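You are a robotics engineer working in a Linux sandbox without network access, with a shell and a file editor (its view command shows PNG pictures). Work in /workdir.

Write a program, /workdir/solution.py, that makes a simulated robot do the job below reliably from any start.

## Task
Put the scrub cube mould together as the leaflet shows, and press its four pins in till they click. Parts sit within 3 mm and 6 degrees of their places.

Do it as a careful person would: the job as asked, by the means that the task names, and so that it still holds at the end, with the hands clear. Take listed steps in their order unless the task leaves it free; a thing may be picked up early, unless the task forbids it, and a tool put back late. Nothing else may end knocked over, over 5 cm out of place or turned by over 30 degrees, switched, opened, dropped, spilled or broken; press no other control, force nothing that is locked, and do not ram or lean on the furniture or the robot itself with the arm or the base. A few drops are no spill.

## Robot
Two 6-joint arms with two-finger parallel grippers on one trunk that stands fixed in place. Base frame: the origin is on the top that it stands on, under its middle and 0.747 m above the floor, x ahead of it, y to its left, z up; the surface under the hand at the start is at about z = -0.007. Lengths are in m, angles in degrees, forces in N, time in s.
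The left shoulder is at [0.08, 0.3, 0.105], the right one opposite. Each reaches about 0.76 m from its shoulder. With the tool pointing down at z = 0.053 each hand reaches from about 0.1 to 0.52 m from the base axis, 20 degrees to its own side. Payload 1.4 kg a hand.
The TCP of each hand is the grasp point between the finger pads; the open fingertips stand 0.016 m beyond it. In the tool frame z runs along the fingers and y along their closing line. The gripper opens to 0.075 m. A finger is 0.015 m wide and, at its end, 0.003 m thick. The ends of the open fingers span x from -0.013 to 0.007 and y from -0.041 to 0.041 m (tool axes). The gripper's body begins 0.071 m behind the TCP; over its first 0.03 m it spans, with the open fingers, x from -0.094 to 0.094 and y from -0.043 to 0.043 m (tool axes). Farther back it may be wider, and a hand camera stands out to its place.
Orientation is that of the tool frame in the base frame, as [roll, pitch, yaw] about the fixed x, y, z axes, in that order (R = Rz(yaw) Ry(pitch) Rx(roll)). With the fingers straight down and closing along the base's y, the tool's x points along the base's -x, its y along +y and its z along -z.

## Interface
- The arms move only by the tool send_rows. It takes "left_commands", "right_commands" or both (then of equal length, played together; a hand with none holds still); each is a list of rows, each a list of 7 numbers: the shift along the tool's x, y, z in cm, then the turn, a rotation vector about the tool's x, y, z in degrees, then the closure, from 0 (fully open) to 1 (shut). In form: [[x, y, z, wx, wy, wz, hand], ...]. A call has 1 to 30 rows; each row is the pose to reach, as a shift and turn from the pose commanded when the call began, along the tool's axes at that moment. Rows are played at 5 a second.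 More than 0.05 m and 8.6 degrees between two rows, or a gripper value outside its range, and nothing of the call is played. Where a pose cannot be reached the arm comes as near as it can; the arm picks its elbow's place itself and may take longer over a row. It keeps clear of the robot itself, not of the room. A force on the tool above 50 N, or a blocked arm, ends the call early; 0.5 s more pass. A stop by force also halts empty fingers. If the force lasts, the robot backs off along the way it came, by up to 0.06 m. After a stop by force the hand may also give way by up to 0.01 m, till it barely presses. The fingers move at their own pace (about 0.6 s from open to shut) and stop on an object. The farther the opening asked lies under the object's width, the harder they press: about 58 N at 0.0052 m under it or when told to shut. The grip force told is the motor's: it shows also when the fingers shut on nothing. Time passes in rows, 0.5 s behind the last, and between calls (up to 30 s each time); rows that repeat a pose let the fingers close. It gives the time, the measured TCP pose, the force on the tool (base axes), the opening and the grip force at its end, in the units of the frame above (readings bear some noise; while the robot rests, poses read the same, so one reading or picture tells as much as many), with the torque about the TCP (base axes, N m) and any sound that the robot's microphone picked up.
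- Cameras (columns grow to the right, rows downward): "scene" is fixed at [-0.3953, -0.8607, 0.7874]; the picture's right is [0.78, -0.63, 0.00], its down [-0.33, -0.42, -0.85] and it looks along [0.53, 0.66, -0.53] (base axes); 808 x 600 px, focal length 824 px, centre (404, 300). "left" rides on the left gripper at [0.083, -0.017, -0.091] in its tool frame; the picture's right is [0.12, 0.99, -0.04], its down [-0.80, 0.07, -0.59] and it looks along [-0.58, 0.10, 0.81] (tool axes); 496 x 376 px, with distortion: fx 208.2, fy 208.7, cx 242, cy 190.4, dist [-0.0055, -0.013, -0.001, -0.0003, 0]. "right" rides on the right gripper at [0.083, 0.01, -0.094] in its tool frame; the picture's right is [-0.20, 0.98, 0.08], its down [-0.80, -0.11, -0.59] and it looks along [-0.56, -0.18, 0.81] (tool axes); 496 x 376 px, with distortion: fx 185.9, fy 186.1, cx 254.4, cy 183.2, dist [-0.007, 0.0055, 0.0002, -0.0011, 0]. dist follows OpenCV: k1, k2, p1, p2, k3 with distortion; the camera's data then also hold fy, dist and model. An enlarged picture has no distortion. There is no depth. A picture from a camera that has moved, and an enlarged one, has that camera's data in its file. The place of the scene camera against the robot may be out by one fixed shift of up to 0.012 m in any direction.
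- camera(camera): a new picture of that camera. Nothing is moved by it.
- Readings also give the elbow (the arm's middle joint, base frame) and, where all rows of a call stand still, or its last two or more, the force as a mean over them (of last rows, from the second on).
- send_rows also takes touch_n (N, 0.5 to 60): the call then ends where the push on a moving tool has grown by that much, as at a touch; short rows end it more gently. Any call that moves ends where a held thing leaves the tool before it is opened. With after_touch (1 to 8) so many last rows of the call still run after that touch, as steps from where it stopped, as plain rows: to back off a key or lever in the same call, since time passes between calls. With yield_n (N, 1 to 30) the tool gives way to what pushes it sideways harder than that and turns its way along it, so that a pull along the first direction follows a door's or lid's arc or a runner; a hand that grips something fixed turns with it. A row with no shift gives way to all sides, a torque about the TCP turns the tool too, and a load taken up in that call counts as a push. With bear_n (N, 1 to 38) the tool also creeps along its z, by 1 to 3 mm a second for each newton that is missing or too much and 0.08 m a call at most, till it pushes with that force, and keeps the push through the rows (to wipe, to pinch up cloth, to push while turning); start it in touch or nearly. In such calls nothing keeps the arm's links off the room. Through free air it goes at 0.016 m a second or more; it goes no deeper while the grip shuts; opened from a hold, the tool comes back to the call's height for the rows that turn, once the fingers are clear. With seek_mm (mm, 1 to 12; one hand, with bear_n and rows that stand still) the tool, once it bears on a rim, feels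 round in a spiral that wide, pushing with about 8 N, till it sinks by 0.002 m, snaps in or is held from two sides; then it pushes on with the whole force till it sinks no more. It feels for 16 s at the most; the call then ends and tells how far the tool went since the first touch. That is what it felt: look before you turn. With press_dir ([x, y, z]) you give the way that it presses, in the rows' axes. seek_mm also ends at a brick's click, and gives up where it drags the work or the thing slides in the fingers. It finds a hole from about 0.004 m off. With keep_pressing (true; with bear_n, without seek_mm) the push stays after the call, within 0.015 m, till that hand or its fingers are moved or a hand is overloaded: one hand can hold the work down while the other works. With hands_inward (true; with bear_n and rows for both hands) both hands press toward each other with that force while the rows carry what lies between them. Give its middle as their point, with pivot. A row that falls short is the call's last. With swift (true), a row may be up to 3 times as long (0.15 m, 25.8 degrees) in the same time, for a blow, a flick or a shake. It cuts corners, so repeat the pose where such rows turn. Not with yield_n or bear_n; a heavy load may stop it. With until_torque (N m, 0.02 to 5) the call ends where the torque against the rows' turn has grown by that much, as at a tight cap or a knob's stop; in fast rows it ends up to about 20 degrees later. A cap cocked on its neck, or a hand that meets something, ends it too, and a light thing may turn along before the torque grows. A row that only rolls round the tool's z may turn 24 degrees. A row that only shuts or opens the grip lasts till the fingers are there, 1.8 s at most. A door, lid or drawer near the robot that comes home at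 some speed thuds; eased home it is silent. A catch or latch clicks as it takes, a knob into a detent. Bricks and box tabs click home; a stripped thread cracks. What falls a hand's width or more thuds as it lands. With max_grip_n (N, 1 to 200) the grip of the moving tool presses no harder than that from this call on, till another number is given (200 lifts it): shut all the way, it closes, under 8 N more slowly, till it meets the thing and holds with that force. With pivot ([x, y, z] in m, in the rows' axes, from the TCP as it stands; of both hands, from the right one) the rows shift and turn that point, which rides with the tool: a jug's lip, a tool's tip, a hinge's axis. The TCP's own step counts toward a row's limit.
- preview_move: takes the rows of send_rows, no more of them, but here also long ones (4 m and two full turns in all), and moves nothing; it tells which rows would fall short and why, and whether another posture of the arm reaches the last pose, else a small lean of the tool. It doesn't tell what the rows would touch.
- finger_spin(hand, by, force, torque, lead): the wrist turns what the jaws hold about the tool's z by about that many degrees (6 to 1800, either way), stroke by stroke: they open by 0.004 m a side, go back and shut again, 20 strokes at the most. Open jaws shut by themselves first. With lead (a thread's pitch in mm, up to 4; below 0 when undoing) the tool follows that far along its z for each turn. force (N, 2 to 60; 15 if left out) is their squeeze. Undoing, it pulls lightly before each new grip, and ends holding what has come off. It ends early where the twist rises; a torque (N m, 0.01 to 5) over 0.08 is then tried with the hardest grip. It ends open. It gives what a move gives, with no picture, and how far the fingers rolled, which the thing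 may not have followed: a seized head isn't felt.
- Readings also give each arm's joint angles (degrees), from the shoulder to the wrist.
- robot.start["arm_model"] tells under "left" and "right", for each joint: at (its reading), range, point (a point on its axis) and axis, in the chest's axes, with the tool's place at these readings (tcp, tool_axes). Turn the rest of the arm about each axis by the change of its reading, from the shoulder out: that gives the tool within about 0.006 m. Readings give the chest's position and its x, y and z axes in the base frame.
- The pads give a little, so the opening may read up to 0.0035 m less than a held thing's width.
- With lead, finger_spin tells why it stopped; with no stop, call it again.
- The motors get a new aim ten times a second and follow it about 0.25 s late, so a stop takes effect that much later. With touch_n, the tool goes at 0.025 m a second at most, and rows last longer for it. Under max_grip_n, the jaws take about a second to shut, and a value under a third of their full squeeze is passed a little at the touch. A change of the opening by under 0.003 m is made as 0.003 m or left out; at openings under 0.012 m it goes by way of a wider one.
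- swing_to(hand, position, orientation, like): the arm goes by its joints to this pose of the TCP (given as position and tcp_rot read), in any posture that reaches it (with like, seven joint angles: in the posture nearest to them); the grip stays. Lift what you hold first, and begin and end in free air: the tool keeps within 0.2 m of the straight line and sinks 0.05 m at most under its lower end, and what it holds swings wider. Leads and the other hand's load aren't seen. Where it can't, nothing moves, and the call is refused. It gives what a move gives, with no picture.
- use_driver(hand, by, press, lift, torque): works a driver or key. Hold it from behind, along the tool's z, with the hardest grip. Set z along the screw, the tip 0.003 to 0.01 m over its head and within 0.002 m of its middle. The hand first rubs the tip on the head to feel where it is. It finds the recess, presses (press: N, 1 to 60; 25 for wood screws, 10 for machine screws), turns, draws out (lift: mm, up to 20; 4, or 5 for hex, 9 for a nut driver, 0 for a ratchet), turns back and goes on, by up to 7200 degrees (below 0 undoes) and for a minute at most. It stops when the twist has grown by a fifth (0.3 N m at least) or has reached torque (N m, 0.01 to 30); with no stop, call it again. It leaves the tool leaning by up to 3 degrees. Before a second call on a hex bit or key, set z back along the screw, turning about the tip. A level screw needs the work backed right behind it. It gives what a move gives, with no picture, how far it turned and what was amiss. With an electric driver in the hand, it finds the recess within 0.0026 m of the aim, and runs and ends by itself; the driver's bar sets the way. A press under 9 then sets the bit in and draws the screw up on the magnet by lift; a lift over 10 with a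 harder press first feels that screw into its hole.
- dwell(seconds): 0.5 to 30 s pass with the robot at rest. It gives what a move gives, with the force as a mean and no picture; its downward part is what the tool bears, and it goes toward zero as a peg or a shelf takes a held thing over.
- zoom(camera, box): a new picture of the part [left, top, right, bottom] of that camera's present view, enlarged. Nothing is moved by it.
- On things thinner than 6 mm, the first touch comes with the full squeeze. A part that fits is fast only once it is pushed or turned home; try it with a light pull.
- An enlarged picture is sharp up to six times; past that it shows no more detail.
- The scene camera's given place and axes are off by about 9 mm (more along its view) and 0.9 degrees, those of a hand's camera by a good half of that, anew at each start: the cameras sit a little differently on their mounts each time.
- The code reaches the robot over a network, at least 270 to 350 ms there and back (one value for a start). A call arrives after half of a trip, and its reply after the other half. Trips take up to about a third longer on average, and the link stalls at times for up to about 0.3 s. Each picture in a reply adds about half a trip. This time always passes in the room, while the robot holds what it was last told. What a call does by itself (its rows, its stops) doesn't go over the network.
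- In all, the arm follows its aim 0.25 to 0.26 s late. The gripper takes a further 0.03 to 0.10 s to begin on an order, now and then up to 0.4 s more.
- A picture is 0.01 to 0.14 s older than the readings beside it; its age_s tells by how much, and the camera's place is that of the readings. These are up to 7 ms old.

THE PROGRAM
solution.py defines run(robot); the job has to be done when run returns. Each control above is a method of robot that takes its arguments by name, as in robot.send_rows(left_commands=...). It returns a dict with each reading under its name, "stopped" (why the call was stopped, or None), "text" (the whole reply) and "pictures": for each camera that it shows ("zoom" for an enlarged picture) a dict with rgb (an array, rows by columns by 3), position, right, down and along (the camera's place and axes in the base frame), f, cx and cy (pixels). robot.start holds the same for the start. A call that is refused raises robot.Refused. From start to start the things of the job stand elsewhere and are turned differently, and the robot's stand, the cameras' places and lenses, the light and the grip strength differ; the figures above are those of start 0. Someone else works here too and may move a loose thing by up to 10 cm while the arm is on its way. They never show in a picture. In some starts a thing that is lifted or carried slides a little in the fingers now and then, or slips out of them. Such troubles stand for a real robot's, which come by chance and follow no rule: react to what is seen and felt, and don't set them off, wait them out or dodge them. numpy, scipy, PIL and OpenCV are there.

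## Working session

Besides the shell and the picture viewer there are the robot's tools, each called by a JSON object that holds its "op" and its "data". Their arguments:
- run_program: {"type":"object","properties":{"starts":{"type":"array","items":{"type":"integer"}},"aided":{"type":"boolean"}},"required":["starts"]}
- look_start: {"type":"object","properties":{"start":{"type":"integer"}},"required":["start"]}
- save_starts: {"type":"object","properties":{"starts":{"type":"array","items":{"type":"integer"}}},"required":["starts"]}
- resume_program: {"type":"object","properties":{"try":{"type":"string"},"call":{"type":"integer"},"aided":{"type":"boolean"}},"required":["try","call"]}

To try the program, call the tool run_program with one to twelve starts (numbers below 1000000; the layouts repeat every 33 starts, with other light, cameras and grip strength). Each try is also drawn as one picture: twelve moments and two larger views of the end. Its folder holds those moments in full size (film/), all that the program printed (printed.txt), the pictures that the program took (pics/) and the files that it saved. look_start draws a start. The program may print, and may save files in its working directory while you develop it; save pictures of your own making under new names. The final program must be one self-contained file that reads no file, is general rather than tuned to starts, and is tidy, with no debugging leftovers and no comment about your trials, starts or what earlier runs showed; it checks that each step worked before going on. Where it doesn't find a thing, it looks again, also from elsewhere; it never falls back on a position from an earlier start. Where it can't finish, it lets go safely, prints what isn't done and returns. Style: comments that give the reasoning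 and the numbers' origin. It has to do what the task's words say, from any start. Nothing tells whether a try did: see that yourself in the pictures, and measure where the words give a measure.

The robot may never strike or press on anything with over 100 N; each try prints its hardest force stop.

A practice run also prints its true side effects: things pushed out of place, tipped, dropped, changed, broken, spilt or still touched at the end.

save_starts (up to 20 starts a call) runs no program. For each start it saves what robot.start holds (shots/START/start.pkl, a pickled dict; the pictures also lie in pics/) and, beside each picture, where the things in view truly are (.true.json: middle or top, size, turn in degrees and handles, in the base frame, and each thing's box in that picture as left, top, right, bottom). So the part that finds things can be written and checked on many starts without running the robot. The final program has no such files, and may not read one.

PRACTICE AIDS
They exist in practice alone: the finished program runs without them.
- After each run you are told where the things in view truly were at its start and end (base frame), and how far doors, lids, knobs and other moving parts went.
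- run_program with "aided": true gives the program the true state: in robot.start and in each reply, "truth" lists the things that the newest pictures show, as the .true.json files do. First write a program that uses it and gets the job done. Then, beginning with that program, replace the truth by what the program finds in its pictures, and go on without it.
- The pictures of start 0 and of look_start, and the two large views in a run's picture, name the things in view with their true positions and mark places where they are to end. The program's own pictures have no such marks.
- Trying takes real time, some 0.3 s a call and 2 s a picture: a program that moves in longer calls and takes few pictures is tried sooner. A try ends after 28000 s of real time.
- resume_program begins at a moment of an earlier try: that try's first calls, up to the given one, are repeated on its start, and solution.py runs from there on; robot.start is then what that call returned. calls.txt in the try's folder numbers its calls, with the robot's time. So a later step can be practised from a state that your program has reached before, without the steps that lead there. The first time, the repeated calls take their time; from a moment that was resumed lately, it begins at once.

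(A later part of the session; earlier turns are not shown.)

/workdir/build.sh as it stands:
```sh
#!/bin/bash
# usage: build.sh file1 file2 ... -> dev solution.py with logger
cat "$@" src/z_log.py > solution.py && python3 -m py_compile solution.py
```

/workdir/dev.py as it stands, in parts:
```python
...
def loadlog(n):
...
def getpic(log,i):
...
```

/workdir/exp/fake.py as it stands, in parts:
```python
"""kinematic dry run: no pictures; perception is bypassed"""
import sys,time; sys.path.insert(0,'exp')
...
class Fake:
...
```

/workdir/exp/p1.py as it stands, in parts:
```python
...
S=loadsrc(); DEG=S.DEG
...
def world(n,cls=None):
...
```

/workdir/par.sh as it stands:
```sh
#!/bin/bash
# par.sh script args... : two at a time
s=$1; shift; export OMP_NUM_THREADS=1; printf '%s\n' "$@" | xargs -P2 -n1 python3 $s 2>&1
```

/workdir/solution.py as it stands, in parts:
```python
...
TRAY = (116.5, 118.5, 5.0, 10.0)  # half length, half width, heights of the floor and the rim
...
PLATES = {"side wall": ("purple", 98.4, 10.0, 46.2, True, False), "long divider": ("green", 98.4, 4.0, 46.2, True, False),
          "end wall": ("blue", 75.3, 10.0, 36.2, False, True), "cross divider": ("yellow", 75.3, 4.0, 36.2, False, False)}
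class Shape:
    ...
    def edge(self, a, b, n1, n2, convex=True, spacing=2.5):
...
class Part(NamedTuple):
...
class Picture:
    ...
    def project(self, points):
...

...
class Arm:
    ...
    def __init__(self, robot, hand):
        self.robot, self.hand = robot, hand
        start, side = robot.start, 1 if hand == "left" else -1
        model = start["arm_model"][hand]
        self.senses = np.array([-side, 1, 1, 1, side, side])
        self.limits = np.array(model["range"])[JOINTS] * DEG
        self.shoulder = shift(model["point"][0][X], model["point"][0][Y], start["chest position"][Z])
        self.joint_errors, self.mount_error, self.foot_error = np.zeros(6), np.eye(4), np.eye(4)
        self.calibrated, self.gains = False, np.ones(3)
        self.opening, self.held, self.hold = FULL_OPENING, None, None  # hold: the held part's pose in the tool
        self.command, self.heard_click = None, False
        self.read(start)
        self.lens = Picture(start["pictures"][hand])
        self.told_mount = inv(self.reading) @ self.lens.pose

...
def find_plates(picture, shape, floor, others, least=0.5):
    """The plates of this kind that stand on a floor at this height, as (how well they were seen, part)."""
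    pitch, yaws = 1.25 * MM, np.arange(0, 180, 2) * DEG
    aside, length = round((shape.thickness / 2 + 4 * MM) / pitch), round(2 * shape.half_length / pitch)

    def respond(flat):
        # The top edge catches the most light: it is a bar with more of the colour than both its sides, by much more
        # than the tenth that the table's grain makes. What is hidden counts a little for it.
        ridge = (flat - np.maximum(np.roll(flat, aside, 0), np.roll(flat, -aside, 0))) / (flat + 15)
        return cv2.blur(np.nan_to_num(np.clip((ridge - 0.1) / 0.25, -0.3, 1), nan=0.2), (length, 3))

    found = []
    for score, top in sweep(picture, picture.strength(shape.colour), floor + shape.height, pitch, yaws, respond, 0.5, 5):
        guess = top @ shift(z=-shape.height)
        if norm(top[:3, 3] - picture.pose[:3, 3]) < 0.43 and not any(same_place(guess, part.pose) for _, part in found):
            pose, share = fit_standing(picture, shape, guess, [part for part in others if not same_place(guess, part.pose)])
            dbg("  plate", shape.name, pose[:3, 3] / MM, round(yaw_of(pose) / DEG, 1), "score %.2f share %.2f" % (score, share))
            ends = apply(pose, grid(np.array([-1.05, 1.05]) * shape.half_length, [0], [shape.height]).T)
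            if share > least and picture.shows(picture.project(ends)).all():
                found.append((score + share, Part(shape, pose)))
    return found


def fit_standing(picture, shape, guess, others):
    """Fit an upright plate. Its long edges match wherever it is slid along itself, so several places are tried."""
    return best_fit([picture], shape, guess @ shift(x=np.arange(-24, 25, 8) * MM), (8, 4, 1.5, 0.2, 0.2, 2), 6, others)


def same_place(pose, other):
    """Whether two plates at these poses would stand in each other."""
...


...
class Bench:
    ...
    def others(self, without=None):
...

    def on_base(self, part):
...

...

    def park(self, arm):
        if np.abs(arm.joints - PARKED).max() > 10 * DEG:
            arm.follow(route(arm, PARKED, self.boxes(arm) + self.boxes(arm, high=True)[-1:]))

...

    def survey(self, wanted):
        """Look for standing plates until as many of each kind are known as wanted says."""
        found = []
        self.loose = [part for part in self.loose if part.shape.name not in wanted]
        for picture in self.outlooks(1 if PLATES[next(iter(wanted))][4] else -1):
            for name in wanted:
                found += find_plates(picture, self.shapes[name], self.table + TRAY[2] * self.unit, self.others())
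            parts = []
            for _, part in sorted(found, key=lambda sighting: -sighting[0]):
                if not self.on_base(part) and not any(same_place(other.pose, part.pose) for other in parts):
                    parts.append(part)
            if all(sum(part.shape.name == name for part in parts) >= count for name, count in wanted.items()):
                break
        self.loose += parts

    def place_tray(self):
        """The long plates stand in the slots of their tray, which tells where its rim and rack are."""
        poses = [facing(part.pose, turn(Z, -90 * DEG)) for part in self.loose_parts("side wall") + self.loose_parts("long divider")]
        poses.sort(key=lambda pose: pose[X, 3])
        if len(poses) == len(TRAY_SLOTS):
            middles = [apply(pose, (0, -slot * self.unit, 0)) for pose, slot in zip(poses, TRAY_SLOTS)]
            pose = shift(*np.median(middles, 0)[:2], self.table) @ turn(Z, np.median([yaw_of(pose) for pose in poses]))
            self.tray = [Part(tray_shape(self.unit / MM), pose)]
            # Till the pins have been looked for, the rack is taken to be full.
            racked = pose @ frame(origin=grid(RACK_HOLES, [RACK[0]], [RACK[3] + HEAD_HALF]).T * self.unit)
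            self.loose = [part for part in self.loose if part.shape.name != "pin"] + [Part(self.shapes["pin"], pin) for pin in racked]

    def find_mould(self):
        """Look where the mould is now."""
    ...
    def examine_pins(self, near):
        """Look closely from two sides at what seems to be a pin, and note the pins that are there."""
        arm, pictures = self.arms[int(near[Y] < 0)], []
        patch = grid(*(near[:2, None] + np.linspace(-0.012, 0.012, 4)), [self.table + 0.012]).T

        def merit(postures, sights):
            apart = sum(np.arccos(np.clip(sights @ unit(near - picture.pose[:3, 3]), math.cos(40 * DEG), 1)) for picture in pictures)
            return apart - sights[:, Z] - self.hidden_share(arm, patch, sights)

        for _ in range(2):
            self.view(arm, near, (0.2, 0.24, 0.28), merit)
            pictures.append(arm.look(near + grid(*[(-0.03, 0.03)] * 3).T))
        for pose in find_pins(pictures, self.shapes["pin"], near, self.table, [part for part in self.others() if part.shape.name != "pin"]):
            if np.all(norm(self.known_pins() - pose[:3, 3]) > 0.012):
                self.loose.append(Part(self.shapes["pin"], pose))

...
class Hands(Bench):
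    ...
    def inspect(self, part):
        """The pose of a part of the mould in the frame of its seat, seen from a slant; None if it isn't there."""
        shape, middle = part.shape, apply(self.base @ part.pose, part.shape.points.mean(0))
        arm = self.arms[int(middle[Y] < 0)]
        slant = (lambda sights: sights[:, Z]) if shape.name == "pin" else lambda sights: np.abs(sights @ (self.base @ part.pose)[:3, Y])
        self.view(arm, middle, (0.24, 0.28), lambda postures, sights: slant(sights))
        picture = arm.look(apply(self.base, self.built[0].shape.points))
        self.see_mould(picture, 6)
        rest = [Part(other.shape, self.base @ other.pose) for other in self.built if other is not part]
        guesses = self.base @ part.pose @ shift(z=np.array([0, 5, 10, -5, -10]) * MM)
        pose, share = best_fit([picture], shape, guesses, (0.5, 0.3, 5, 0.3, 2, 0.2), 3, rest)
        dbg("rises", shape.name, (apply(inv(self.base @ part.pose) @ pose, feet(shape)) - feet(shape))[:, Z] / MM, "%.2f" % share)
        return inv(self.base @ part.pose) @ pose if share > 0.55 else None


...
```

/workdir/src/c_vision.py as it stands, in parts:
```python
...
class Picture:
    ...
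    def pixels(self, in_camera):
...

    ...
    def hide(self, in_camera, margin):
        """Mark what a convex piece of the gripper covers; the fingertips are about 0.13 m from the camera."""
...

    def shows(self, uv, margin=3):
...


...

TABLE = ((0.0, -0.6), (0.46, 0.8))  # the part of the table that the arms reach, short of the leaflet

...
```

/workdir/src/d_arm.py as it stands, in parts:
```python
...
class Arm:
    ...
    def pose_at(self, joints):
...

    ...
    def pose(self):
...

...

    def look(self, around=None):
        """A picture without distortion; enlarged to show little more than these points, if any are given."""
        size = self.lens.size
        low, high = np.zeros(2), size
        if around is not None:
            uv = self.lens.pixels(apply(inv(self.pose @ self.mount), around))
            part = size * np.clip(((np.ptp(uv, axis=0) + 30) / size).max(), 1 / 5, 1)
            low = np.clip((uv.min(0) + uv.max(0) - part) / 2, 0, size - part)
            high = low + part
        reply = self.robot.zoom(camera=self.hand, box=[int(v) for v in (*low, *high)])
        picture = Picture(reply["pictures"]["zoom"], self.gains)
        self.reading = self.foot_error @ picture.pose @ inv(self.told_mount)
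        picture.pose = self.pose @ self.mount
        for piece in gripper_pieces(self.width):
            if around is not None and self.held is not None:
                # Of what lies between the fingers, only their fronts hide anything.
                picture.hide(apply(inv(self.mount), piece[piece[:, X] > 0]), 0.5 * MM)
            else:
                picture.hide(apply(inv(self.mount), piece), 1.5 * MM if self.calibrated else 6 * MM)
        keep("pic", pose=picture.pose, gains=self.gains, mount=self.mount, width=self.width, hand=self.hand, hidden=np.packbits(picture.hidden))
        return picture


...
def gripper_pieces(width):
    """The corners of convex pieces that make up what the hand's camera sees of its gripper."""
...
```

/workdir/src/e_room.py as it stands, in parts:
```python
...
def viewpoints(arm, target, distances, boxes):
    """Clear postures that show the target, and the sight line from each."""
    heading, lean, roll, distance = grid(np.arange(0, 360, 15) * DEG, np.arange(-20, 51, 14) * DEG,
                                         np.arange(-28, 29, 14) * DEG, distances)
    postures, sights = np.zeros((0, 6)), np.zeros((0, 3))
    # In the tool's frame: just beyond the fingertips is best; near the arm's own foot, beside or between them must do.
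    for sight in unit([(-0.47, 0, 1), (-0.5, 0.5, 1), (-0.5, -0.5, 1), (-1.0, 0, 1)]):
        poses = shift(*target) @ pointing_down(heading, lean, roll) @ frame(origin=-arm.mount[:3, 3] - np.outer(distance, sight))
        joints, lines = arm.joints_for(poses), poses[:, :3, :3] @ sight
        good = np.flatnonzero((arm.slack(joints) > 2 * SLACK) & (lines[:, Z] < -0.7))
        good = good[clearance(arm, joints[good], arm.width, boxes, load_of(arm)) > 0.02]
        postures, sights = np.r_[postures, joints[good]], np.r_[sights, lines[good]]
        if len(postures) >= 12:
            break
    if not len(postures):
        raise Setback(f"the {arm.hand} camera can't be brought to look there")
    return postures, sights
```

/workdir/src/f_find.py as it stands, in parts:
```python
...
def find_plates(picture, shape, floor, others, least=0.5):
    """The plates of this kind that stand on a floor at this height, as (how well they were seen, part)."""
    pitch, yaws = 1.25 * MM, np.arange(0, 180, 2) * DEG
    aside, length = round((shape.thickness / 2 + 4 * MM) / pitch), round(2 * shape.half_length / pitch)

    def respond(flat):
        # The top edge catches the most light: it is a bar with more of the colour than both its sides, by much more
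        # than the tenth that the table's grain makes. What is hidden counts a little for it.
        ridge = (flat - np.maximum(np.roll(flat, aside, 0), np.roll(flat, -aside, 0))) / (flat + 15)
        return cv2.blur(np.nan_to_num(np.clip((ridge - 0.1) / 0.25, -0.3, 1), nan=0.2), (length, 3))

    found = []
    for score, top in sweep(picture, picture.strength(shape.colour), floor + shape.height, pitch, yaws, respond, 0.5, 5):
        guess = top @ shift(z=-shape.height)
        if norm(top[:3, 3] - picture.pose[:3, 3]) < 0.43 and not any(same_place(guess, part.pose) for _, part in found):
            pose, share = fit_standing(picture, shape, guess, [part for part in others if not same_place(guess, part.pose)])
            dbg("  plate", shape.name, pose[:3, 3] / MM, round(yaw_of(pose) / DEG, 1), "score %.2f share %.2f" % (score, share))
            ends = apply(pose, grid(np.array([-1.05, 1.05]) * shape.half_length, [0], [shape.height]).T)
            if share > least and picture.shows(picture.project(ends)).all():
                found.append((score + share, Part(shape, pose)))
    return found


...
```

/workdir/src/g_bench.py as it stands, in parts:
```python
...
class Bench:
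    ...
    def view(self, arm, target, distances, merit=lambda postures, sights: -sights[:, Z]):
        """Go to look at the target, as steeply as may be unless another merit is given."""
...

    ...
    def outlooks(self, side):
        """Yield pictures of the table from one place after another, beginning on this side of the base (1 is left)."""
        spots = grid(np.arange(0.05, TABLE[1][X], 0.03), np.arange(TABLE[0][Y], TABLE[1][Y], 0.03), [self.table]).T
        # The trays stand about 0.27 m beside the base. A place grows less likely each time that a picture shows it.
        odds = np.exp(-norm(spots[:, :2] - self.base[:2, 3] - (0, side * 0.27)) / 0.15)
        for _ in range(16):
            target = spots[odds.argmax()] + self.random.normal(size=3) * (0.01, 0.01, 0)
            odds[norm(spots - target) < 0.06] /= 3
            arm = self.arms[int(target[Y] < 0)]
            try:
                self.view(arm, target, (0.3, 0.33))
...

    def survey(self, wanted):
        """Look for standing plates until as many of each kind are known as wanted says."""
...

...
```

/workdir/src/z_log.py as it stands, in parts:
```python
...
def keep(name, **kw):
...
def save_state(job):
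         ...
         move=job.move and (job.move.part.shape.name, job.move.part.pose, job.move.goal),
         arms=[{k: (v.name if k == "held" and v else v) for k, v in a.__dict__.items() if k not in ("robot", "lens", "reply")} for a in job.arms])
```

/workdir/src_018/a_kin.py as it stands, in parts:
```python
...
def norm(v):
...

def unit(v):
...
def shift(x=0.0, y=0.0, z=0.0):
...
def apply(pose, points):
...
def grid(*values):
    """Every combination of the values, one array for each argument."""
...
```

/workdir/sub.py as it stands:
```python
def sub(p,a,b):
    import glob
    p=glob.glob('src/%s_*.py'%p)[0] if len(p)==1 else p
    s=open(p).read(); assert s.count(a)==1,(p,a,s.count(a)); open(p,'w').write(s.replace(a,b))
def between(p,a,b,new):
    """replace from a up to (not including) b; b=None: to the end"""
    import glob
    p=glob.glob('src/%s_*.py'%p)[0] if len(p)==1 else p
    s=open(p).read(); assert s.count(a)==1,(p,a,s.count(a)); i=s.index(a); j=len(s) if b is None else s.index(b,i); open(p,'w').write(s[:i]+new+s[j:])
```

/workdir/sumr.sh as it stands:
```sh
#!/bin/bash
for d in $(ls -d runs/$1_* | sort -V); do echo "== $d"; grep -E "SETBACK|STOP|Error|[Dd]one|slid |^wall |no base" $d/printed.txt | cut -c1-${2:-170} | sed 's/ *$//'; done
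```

View /workdir/v/show.png

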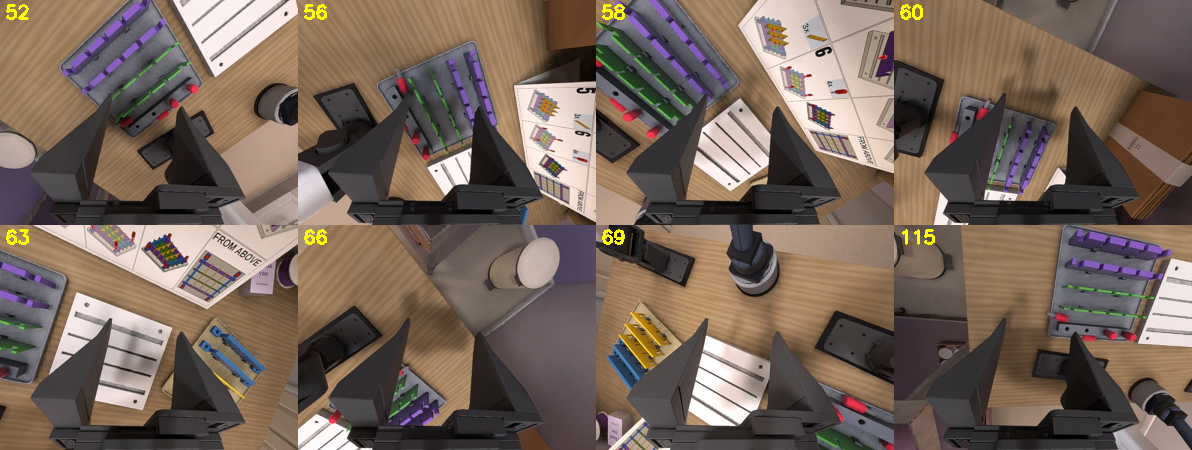

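```bash
cd /workdir && python3 - <<'EOF'
from dev import *
log,notes=loadlog('runs/019_start20')
for p in (log[0][2]['pictures']['left'],log[52][2]['pictures']['zoom']): print({k:v for k,v in p.items() if k in('f','cx','cy')})
print(getpic(log,52)['rgb'].shape)
from sub import *
between('e','''    # In the tool's frame: just beyond''','        poses = shift(*target)','''    # In the tool's frame: beyond the fingertips is best; near the arm's own foot, beside or between them must do.
    for k, sight in enumerate(unit([(-0.27, 0, 1), (-0.47, 0, 1), (-0.5, 0.5, 1), (-0.5, -0.5, 1), (-1.0, 0, 1)])):
        if k >= 2 and len(postures) >= 20:
            break
''')
sub('e','''        if len(postures) >= 12:
            break
''','')
sub('d','''        keep("pic", pose''','''        if around is None:
            self.lens = picture
        keep("pic", pose''')
sub('d','''    def look(self, around=None):''','''    def would_see(self, joints, points):
        """Which of the points the camera shows well in each posture."""
        in_camera = apply(inv(self.pose_at(joints) @ self.mount), points)
        return self.lens.shows(self.lens.pixels(in_camera), 12) & (norm(in_camera) < SIGHT)

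    def look(self, around=None):''')
sub('c','TABLE = ((0.0','SIGHT = 0.43  # farther off than this, a divider is under two pixels thick\nTABLE = ((0.0')
sub('f','picture.pose[:3, 3]) < 0.43 and','picture.pose[:3, 3]) < SIGHT and')
between('g','        spots = grid(np.arange(0.05','    def survey(','''        spots = grid(np.arange(0.05, TABLE[1][X], 0.015), np.arange(TABLE[0][Y], TABLE[1][Y], 0.015), [self.table]).T
        # The trays stand about 0.27 m beside the base. A place grows less likely each time that a picture shows it.
        distances = norm(spots[:, :2] - self.base[:2, 3] - (0, side * 0.27))
        odds = np.exp(-distances / 0.15) * np.where(distances < 0.15, 3, 1)

        def merit(postures, sights):
            shown = arm.would_see(postures, spots) @ odds
            return shown / (shown.max() + 1e-12) - sights[:, Z]

        for _ in range(16):
            target = spots[odds.argmax()] + self.random.normal(size=3) * (0.01, 0.01, 0)
            arm = self.arms[int(target[Y] < 0)]
            try:
                self.view(arm, target, (0.3, 0.33), merit)
            except Setback:
                odds[norm(spots - target) < 0.06] /= 5
                continue
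            odds[arm.would_see(arm.joints, spots)] /= 5
            yield arm.look()

''')
EOF
./build.sh src/[a-y]_*.py; cat > exp/m1.py <<'EOF'
"""which survey view first shows all plate ends (geometry only)"""
import sys; sys.path.insert(0,'exp')
from fake import *
S.dbg=lambda *a:None
for n in map(int,sys.argv[1:]):
    job,g=world(n,S.Job); rb=Fake(job.arms[0].robot.start); rb.arms={a.hand:a for a in job.arms}
    for a in job.arms:
        a.robot=rb; a.look=lambda a=a:a
        for piece in S.gripper_pieces(a.width): a.lens.hide(S.apply(S.inv(a.mount),piece),.0015)
    out=[]
    for side,names in((1,('side wall','long divider')),(-1,('end wall','cross divider'))):
        todo=[p for p in job.loose if p.shape.name in names]; t0=time.time()
        for k,a in enumerate(job.outlooks(side)):
            cam=a.pose@a.mount
            todo=[p for p in todo if not(a.lens.shows(a.lens.pixels(S.apply(S.inv(cam)@p.pose,S.grid(np.array([-1.05,1.05])*p.shape.half_length,[0],[p.shape.height]).T))).all() and S.norm(p.pose[:3,3]-cam[:3,3])<.45)]
            if not todo: break
        out.append((k+1,len(todo),round(cam[2,3],2),round(time.time()-t0)))
    print(n,out)
EOF
./par.sh exp/m1.py $(seq 0 21) | sort -n
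```

```text
{'f': 217.3, 'cx': 247.0, 'cy': 180.1}
{'f': 202.2, 'cx': 246.6, 'cy': 178.3}
(375, 496, 3)
0 [(1, 0, np.float64(0.32), 0), (1, 0, np.float64(0.29), 0)]
1 [(1, 0, np.float64(0.32), 0), (4, 0, np.float64(0.3), 1)]
2 [(3, 0, np.float64(0.28), 0), (2, 0, np.float64(0.32), 0)]
3 [(2, 0, np.float64(0.29), 0), (2, 0, np.float64(0.28), 0)]
4 [(15, 1, np.float64(0.29), 2), (1, 0, np.float64(0.29), 0)]
5 [(8, 0, np.float64(0.3), 1), (1, 0, np.float64(0.33), 0)]
6 [(1, 0, np.float64(0.29), 0), (1, 0, np.float64(0.32), 0)]
7 [(2, 0, np.float64(0.32), 0), (1, 0, np.float64(0.32), 0)]
8 [(4, 0, np.float64(0.28), 0), (1, 0, np.float64(0.33), 0)]
9 [(2, 0, np.float64(0.32), 0), (1, 0, np.float64(0.32), 0)]
10 [(1, 0, np.float64(0.32), 0), (1, 0, np.float64(0.32), 0)]
11 [(3, 0, np.float64(0.28), 0), (2, 0, np.float64(0.29), 0)]
12 [(15, 1, np.float64(0.23), 2), (2, 0, np.float64(0.33), 0)]
13 [(1, 0, np.float64(0.32), 0), (2, 0, np.float64(0.29), 0)]
14 [(2, 0, np.float64(0.32), 0), (1, 0, np.float64(0.3), 0)]
15 [(3, 0, np.float64(0.26), 0), (1, 0, np.float64(0.29), 0)]
16 [(2, 0, np.float64(0.29), 0), (1, 0, np.float64(0.29), 0)]
17 [(2, 0, np.float64(0.28), 0), (9, 0, np.float64(0.27), 1)]
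18 [(1, 0, np.float64(0.32), 0), (1, 0, np.float64(0.29), 0)]
19 [(2, 0, np.float64(0.29), 0), (2, 0, np.float64(0.32), 0)]
20 [(3, 0, np.float64(0.29), 0), (2, 0, np.float64(0.29), 0)]
21 [(1, 0, np.float64(0.32), 0), (2, 0, np.float64(0.31), 0)]
```

```bash
cd /workdir && python3 - <<'EOF'
from sub import *
sub('d','''            self.lens = picture
''','''            self.full_view = picture
''')
sub('d','''        self.lens = Picture(start''','''        self.lens = self.full_view = Picture(start''')
sub('d','self.lens.shows(self.lens.pixels(in_camera), 12)','self.full_view.shows(self.full_view.pixels(in_camera), 12)')
between('f','            ends = apply(pose, grid(np.array([-1.05','def fit_standing','''            if share > least:
                found.append((score + share, Part(shape, pose)))
    return found


def beyond_ends(part, margin):
    """The two points that lie this far beyond the ends of a plate's top edge."""
    return apply(part.pose, grid(np.array([-1, 1]) * (part.shape.half_length + margin), [0], [part.shape.height]).T)


''')
between('g','    def survey(self','    def place_tray','''    def survey(self, wanted):
        """Look for standing plates until as many of each kind are known as wanted says."""
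        found, parts, floor = [], [], self.table + TRAY[2] * self.unit
        self.loose = [part for part in self.loose if part.shape.name not in wanted]

        def scan(picture):
            """Note the plates of which both ends show, and give those of which that has yet to be."""
            seen = [sighting for name in wanted for sighting in find_plates(picture, self.shapes[name], floor, self.others())
                    if not self.on_base(sighting[1])]
            found.extend((score, part) for score, part in seen if picture.shows(picture.project(beyond_ends(part, 0.005))).all())
            return [part for _, part in seen if not any(same_place(other.pose, part.pose) for _, other in found)]

        for picture in self.outlooks(1 if PLATES[next(iter(wanted))][4] else -1):
            if glimpsed := scan(picture):
                ends = np.concatenate([beyond_ends(part, 0.015) for part in glimpsed])
                arm = self.arm_for(ends.mean(0))
                with contextlib.suppress(Setback):
                    self.view(arm, ends.mean(0), (0.24, 0.28), lambda postures, sights: arm.would_see(postures, ends).mean(1) - sights[:, Z])
                    scan(arm.look())
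            parts = []
            for _, part in sorted(found, key=lambda sighting: -sighting[0]):
                if not any(same_place(other.pose, part.pose) for other in parts):
                    parts.append(part)
            if all(sum(part.shape.name == name for part in parts) >= count for name, count in wanted.items()):
                break
        self.loose += parts

''')
sub('g','    def park(self, arm):','''    def arm_for(self, point):
        return self.arms[int(point[Y] < 0)]

    def park(self, arm):''')
sub('g','arm = self.arms[int(target[Y] < 0)]','arm = self.arm_for(target)')
sub('g','self.arms[int(near[Y] < 0)], []','self.arm_for(near), []')
sub('i','self.arms[int(middle[Y] < 0)]','self.arm_for(middle)')
EOF
./build.sh src/[a-y]_*.py; python3 -m pyflakes solution.py 2>&1 | head
```

```text
python3.13: No module named pyflakes
```

{"op": "run_program", "data": {"starts": [4,20], "aided": true}}

```text
start 4: the program crashed; ended at 947 s after 499 calls; force stops 0; side effects: none; picture: runs/020_start4/film.png
truly, at the start (base frame, m): side wall middle [0.377, 0.325, 0.025], turned -95.0 degrees; side wall middle [0.42, 0.322, 0.025], turned 85.0 degrees; long divider middle [0.29, 0.332, 0.025], turned -95.0 degrees; long divider middle [0.333, 0.329, 0.025], turned -95.0 degrees; end wall middle [0.338, -0.186, 0.02], turned 89.0 degrees; end wall middle [0.387, -0.186, 0.02], turned 89.0 degrees; cross divider middle [0.206, -0.184, 0.02], turned 89.0 degrees; cross divider middle [0.25, -0.185, 0.02], turned 89.0 degrees; cross divider middle [0.293, -0.185, 0.02], turned 89.0 degrees; locking pin middle [0.268, 0.359, 0.011], turned 175.0 degrees; locking pin middle [0.275, 0.466, 0.009], turned 42.0 degrees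; locking pin middle [0.224, 0.33, 0.032], turned 56.0 degrees; locking pin middle [0.235, 0.26, 0.032], turned -95.0 degrees; mould side tray middle [0.33, 0.329, 0.012], turned -95.0 degrees; mould end tray middle [0.297, -0.185, 0.007], turned -91.0 degrees; card pack middle [0.601, -0.253, 0.014], turned -75.0 degrees
truly, at the end (base frame, m): side wall middle [0.235, 0.081, 0.028], turned 85.0 degrees; side wall middle [0.362, 0.07, 0.028], turned -95.0 degrees; long divider middle [0.278, 0.077, 0.028], turned -95.0 degrees; long divider middle [0.318, 0.074, 0.028], turned 85.0 degrees; end wall middle [0.305, 0.159, 0.034], turned 175.0 degrees; end wall middle [0.291, -0.008, 0.034], turned -5.0 degrees; cross divider middle [0.295, 0.035, 0.034], turned 175.0 degrees; cross divider middle [0.299, 0.075, 0.034], turned -5.0 degrees; cross divider middle [0.302, 0.116, 0.034], turned 175.0 degrees; locking pin middle [0.394, 0.152, 0.032], turned 178.0 degrees; locking pin middle [0.202, -0.001, 0.033], turned -123.0 degrees; locking pin middle [0.216, 0.167, 0.032], turned 9.0 degrees; locking pin middle [0.38, -0.016, 0.032], turned -142.0 degrees; mould side tray middle [0.331, 0.329, 0.012], turned -95.0 degrees
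.43  -0.73] lean 58 w 18 [0. 0.] [-85.29  90.41  36.41]
[450] refit [-3.26 -1.27 -1.25  0.36 -0.04 -1.43] 0.98
[452] refit [-0.02 -0.3  -0.08  0.63 -0.05  0.4 ] 0.97
[452]    steer [-1.37  0.39  3.46]
[453]    steer [0.54 0.18 0.15]
[454] straddle over 22 away 0.0 [2.45 0.53 2.88] [-0.3 -0.3  2.9]
[454]    steer [2.45 0.53 2.88]
[455]    steer [1.62 2.6  3.32]
[457] gripped 17.0 [ 1.77  1.62  3.5   1.07 -0.34 -0.12]
[459] held [-0.37 -0.13 -0.67 -0.02 -0.55  0.13] 0.92
[459] DELIVER -3.9
[463] held [-1.1   0.18  0.22  0.03  0.82 -0.15] 0.82
[463] mould [-3.2  -6.53  0.84  0.05  0.97  0.53] 0.84
[466] held [-1.02  0.26  0.56 -0.02 -1.14 -0.  ] 0.78
[466] mould [-0.13 -0.34  0.51  0.1   0.06  0.04] 0.72
[466]    steer [ 1.2  -1.12  1.29]
[469] held [-0.85  0.14  0.2  -0.01  0.03 -0.01] 0.77
[469] mould [-0.2   0.67  0.33 -0.   -0.11  0.16] 0.72
[469]    steer [-3.43  0.98 -2.07]
[472] held [-0.63  0.01  0.31  0.01 -1.03 -0.04] 0.75
[472] mould [ 0.15 -0.9  -0.16 -0.01  0.11 -0.17] 0.76
[472]    steer [ 1.27 -0.47 -0.2 ]
[475] held [-0.45 -0.02  0.16  0.02 -1.19 -0.07] 0.70
[475] mould [-0.41 -0.55 -0.01  0.13  0.08 -0.14] 0.72
[475]    steer [ 0.28 -0.14 -1.42]
[478] held [-0.24 -0.   -0.44 -0.01  1.42  0.05] 0.79
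[478] mould [ 0.32  1.43 -0.4  -0.38  0.1   0.59] 0.70
[478]    at [-1.5  -0.42  0.74] [-6.2  4.6  8. ]
[483] mould [-1.29 -0.95 -1.37 -0.04 -0.54 -0.94] 0.85
[485] mould [-0.27  0.82  0.19  0.08 -0.01  0.11] 0.86
[485]    steer [-1.98 -0.04  3.12]
[487] mould [-0.27  0.08 -0.03 -0.05  0.02  0.02] 0.86
[487]    steer [-0.93 -0.41  2.2 ]
[489] push 4 [ 0.11 -0.39 -0.52] [-2.8  0.8  3.5] None
[490] push 8 [-0.17 -0.   -2.62] [-8.8  3.   2.2] None
[491] push 12 [ 0.24 -0.39 -3.46] [ 0.2 -0.6 10.5] None
[492] push 16 [ 0.32  0.19 -4.83] [ 2.5 -2.9 15.3] None
[493] push 20 [-0.37 -1.05 -9.07] [-1.5  0.5 15.6] snap
[497] mould [ 1.    0.63 -1.91  0.12  0.31  0.1 ] 0.78
[497] rises pin [-9.64] 0.90
Done: the mould is together and its four pins are home.
Traceback (most recent call last):
  File "solution.py", line 1861, in run
    _pickle.dump((L.log, L.notes), open('log.pkl', 'wb'))
    ~~~~~~~~~~~~^^^^^^^^^^^^^^^^^^^^^^^^^^^^^^^^^^^^^^^^^
_pickle.PicklingError: Can't pickle <class '<run_path>.Picture'>: import of module '<run_path>' failed

start 20: the program crashed; ended at 1341 s after 646 calls; force stops 0; side effects: none; picture: runs/020_start20/film.png
truly, at the start (base frame, m): side wall middle [0.322, 0.294, 0.021], turned -84.0 degrees; side wall middle [0.366, 0.299, 0.021], turned 96.0 degrees; long divider middle [0.235, 0.285, 0.021], turned -84.0 degrees; long divider middle [0.279, 0.289, 0.021], turned -84.0 degrees; end wall middle [0.385, -0.26, 0.016], turned 77.0 degrees; end wall middle [0.433, -0.27, 0.016], turned 77.0 degrees; cross divider middle [0.256, -0.231, 0.016], turned 77.0 degrees; cross divider middle [0.299, -0.24, 0.016], turned 77.0 degrees; cross divider middle [0.342, -0.25, 0.016], turned 77.0 degrees; locking pin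 middle [0.201, 0.383, 0.007], turned -95.0 degrees; locking pin middle [0.164, 0.298, 0.01], turned 9.0 degrees; locking pin middle [0.189, 0.254, 0.028], turned -110.0 degrees; locking pin middle [0.194, 0.204, 0.028], turned -84.0 degrees; mould end tray middle [0.345, -0.251, 0.002], turned -103.0 degrees; mould side tray middle [0.276, 0.289, 0.007], turned -84.0 degrees; mailer bundle middle [0.577, 0.473, 0.073], turned -86.0 degrees
truly, at the end (base frame, m): side wall middle [0.226, 0.028, 0.024], turned 96.0 degrees; side wall middle [0.354, 0.041, 0.024], turned -84.0 degrees; long divider middle [0.311, 0.037, 0.024], turned -84.0 degrees; long divider middle [0.27, 0.032, 0.024], turned 96.0 degrees; end wall middle [0.3, -0.05, 0.029], turned 6.0 degrees; end wall middle [0.282, 0.118, 0.029], turned 6.0 degrees; cross divider middle [0.295, -0.006, 0.029], turned 6.0 degrees; cross divider middle [0.291, 0.035, 0.029], turned 6.0 degrees; cross divider middle [0.286, 0.076, 0.029], turned 6.0 degrees; locking pin middle [0.371, 0.128, 0.028], turned 145.0 degrees; locking pin middle [0.165, 0.293, 0.01], turned 15.0 degrees; locking pin middle [0.21, -0.059, 0.028], turned 58.0 degrees; locking pin middle [0.389, -0.041, 0.028], turned -147.0 degrees; mould side tray middle [0.276, 0.289, 0.007], turned -84.0 degrees; mould end tray middle [0.346, -0.251, 0.002], turned -103.0 degrees
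ACK the fingers haven't closed on the pin as they should
[606]   plate cross divider [287.35  74.3    6.83] 5.9 score 1.00 share 0.62
[606]   plate cross divider [296.39  -7.91   6.63] 5.9 score 0.98 share 0.71
[606]   plate cross divider [292.38  33.07   7.  ] 5.9 score 0.94 share 0.99
[606] find mould [ 1.06  0.75 -0.15  0.41  0.01 -0.08] [0.88 0.88 0.16 0.15 0.88 0.3  0.42]
[612]   pin [165.27 282.77  10.66] [ 0.1  -0.96  0.25] [0.88 0.6 ] [1.14 0.68] miss 0.5
[612] SETBACK no arm can take a pin from where it is
[617]   plate cross divider [287.01  74.4    6.56] 5.9 score 1.00 share 0.68
[617]   plate cross divider [292.17  32.95   7.13] 5.9 score 1.00 share 1.00
[617]   plate cross divider [295.91  -8.05   6.59] 5.9 score 0.99 share 0.71
[617] find mould [ 0.12 -0.01  0.14  0.03  0.    0.02] [0.89 0.89 0.34 0.14 0.89 0.43 0.29]
[623]   pin [165.34 282.56  10.16] [ 0.1  -0.96  0.25] [0.87 0.61] [1.13 0.68] miss 0.6
[623] SETBACK no arm can take a pin from where it is
[628]   plate cross divider [286.7   74.24   6.93] 5.9 score 1.00 share 0.66
[628]   plate cross divider [296.36  -7.93   6.77] 5.9 score 1.00 share 0.70
[628]   plate cross divider [292.03  32.94   7.2 ] 5.9 score 0.98 share 0.99
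[628] find mould [-0.26 -0.02 -0.21  0.    0.01 -0.01] [0.88 0.88 0.16 0.13 0.88 0.29 0.42]
[634]   pin [165.2  282.84  10.76] [ 0.11 -0.96  0.24] [0.88 0.6 ] [1.15 0.67] miss 0.4
[634] SETBACK no arm can take a pin from where it is
[639]   plate cross divider [295.82  -8.22   6.59] 5.9 score 1.00 share 0.71
[639]   plate cross divider [287.13  74.16   6.68] 5.9 score 1.00 share 0.65
[639]   plate cross divider [292.26  32.91   7.11] 5.9 score 1.00 share 1.00
[639] find mould [ 0.1  -0.19  0.13 -0.03 -0.02  0.02] [0.88 0.88 0.17 0.15 0.3  0.88 0.42]
[645]   pin [165.19 282.56  10.37] [ 0.11 -0.97  0.24] [0.83 0.59] [1.09 0.67] miss 0.2
[645] SETBACK no arm can take a pin from where it is
Not done, as no arm can take a pin from where it is. Not in place: 1 x pin.
Traceback (most recent call last):
  File "solution.py", line 1861, in run
    _pickle.dump((L.log, L.notes), open('log.pkl', 'wb'))
    ~~~~~~~~~~~~^^^^^^^^^^^^^^^^^^^^^^^^^^^^^^^^^^^^^^^^^
_pickle.PicklingError: Can't pickle <class '<run_path>.Picture'>: import of module '<run_path>' failed
```

View /workdir/runs/020_start4/film.png

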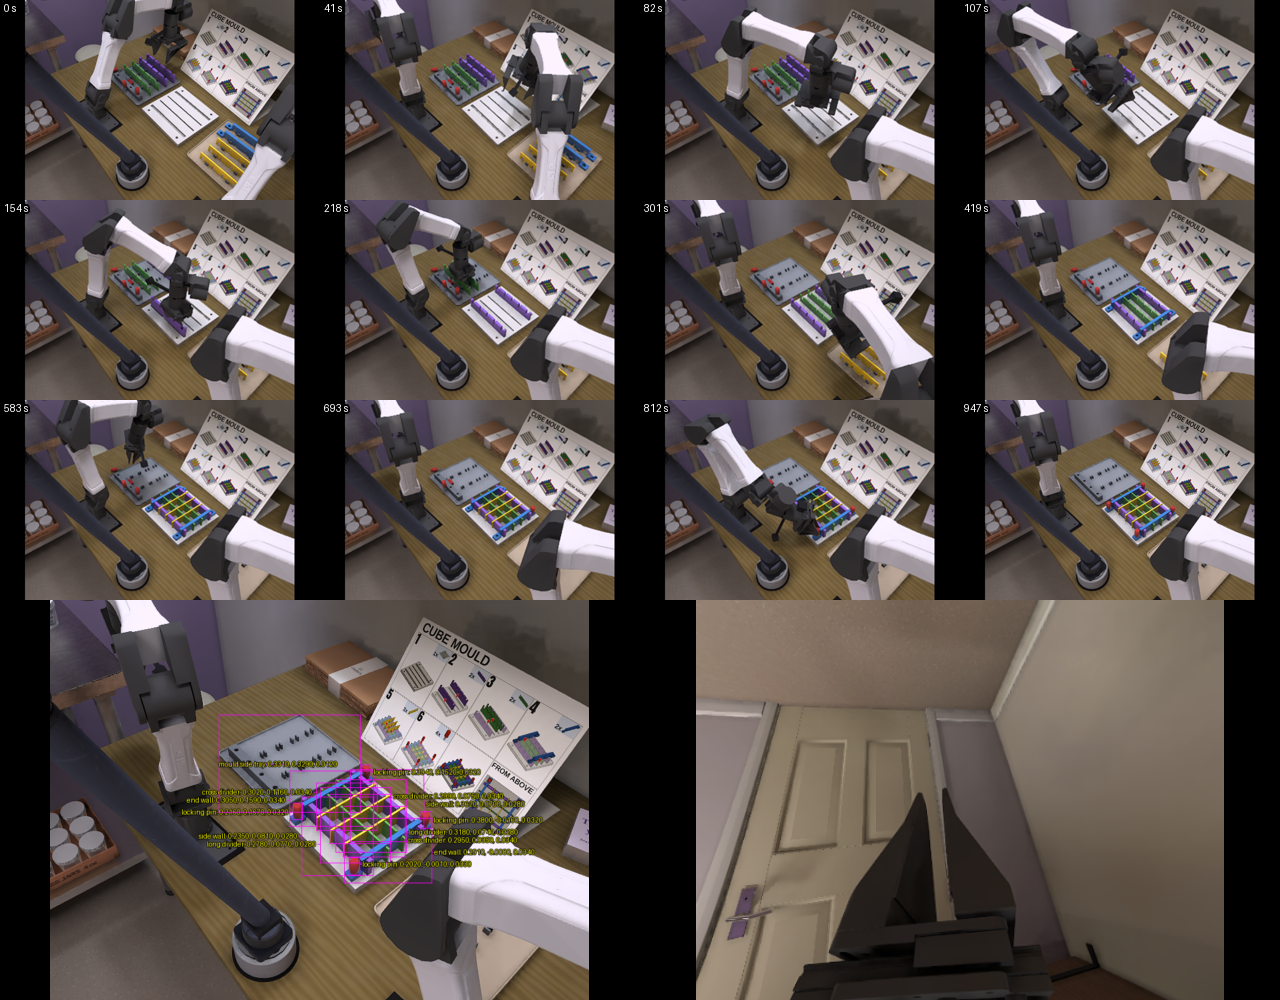

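```bash
cd /workdir && sed -i 's/("robot", "lens", "reply")/("robot", "lens", "reply", "full_view")/' src/z_log.py && ./build.sh src/[a-y]_*.py; ./sumr.sh 020 120 | head -20; grep -E "MOVE pin|straddle|gripped|LAY| at |SETB" runs/020_start20/printed.txt | sed -E 's/ +/ /g' | cut -c1-120 | tail -32 | head -27
```

```text
== runs/020_start4
Done: the mould is together and its four pins are home.
_pickle.PicklingError: Can't pickle <class '<run_path>.Picture'>: import of module '<run_path>' failed
== runs/020_start20
[521] SETBACK the fingers haven't closed on the pin as they should
[541] SETBACK the pin isn't where it was
[578] SETBACK the fingers have met something beside the pin
[601] SETBACK the fingers haven't closed on the pin as they should
[612] SETBACK no arm can take a pin from where it is
[623] SETBACK no arm can take a pin from where it is
[634] SETBACK no arm can take a pin from where it is
[645] SETBACK no arm can take a pin from where it is
Not done, as no arm can take a pin from where it is. Not in place: 1 x pin.
_pickle.PicklingError: Can't pickle <class '<run_path>.Picture'>: import of module '<run_path>' failed
[398] straddle over 28 away 0.0 [ 1.9 -0.22 -1.37] [-0.2 -0.1 0.8]
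[400] gripped 17.4 [ 0.91 -0.04 -1.37 0.08 -0.03 0.06]
[421] at [-0.3 0.79 -0.02] [-1.7 -0.1 3. ]
[442] MOVE pin left -12.9 [198.99 373.56 2.91] lean 90 w 8 [0. 0.] [-440.04 28.45 -11.21]
[449] straddle over 14 away 0.0 [ 0.35 -0.68 0.59] [-1. 0.3 2.8]
[450] gripped 7.0 [-2.52 -0.97 0.56 0.38 0.43 0.13]
[452] LAY -5.1 [271.12 476.21 -1.37] [-0.92 0.4 0. ]
[459] MOVE pin left -5.6 [271.12 476.21 -1.37] lean 58 w 18 [0. 0.] [-85.17 90.27 36.35]
[466] straddle over 22 away 0.0 [-0.28 0.24 1.33] [-2.5 -0.6 4.5]
[467] gripped 17.4 [-0.71 -1.37 0.98 -0.15 -0.22 0.23]
[492] at [-0.39 0.26 -2.64] [-2.7 1.9 5.7]
[509] MOVE pin left -55.4 [163.25 285.88 7.07] lean 60 w 8 [3. 0.] [-442.06 27.42 -8.24]
[517] straddle over 15 away 2.6 [-4.52 5. 4.7 ] [-0.9 0.3 4.8]
[520] gripped 0.0 [-3.04 3.03 1.94 0.99 0.54 -0.3 ]
[521] SETBACK the fingers haven't closed on the pin as they should
[533] MOVE pin left -31.6 [160.23 288.1 14.92] lean 60 w 18 [-3. 0.] [-444.06 25.84 -4.86]
[539] straddle over 21 away 0.0 [ 0.96 -1.09 8.01] [-2. -3.3 13.6]
[541] SETBACK the pin isn't where it was
[552] MOVE pin left -50.3 [164.85 284.16 7.3 ] lean 90 w 8 [3. 0.] [-443.02 24.52 -7.85]
[560] straddle over 14 away 2.7 [-1.35 0.69 7.91] [ 1.4 -1.3 14.8]
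[565] straddle over 14 away 2.7 [-1.32 0.07 8.25] [-1. 0.4 11.6]
[571] straddle over 14 away 2.7 [-0.06 0.3 7.5 ] [-1.9 5.4 15.1]
[578] straddle over 14 away 2.7 [-2.42 -0.29 7.69] [-1.8 1.4 11. ]
[578] SETBACK the fingers have met something beside the pin
[590] MOVE pin left -55.1 [164.77 282.16 6.31] lean 110 w 8 [-3. 0.] [-448.75 76.04 -4.8 ]
[597] straddle over 15 away -2.8 [-3.23 -0.22 4.04] [-2.3 -0.5 9.5]
[600] gripped 0.0 [ 5.78 1.13 1.39 -0.12 -0.99 0.25]
```

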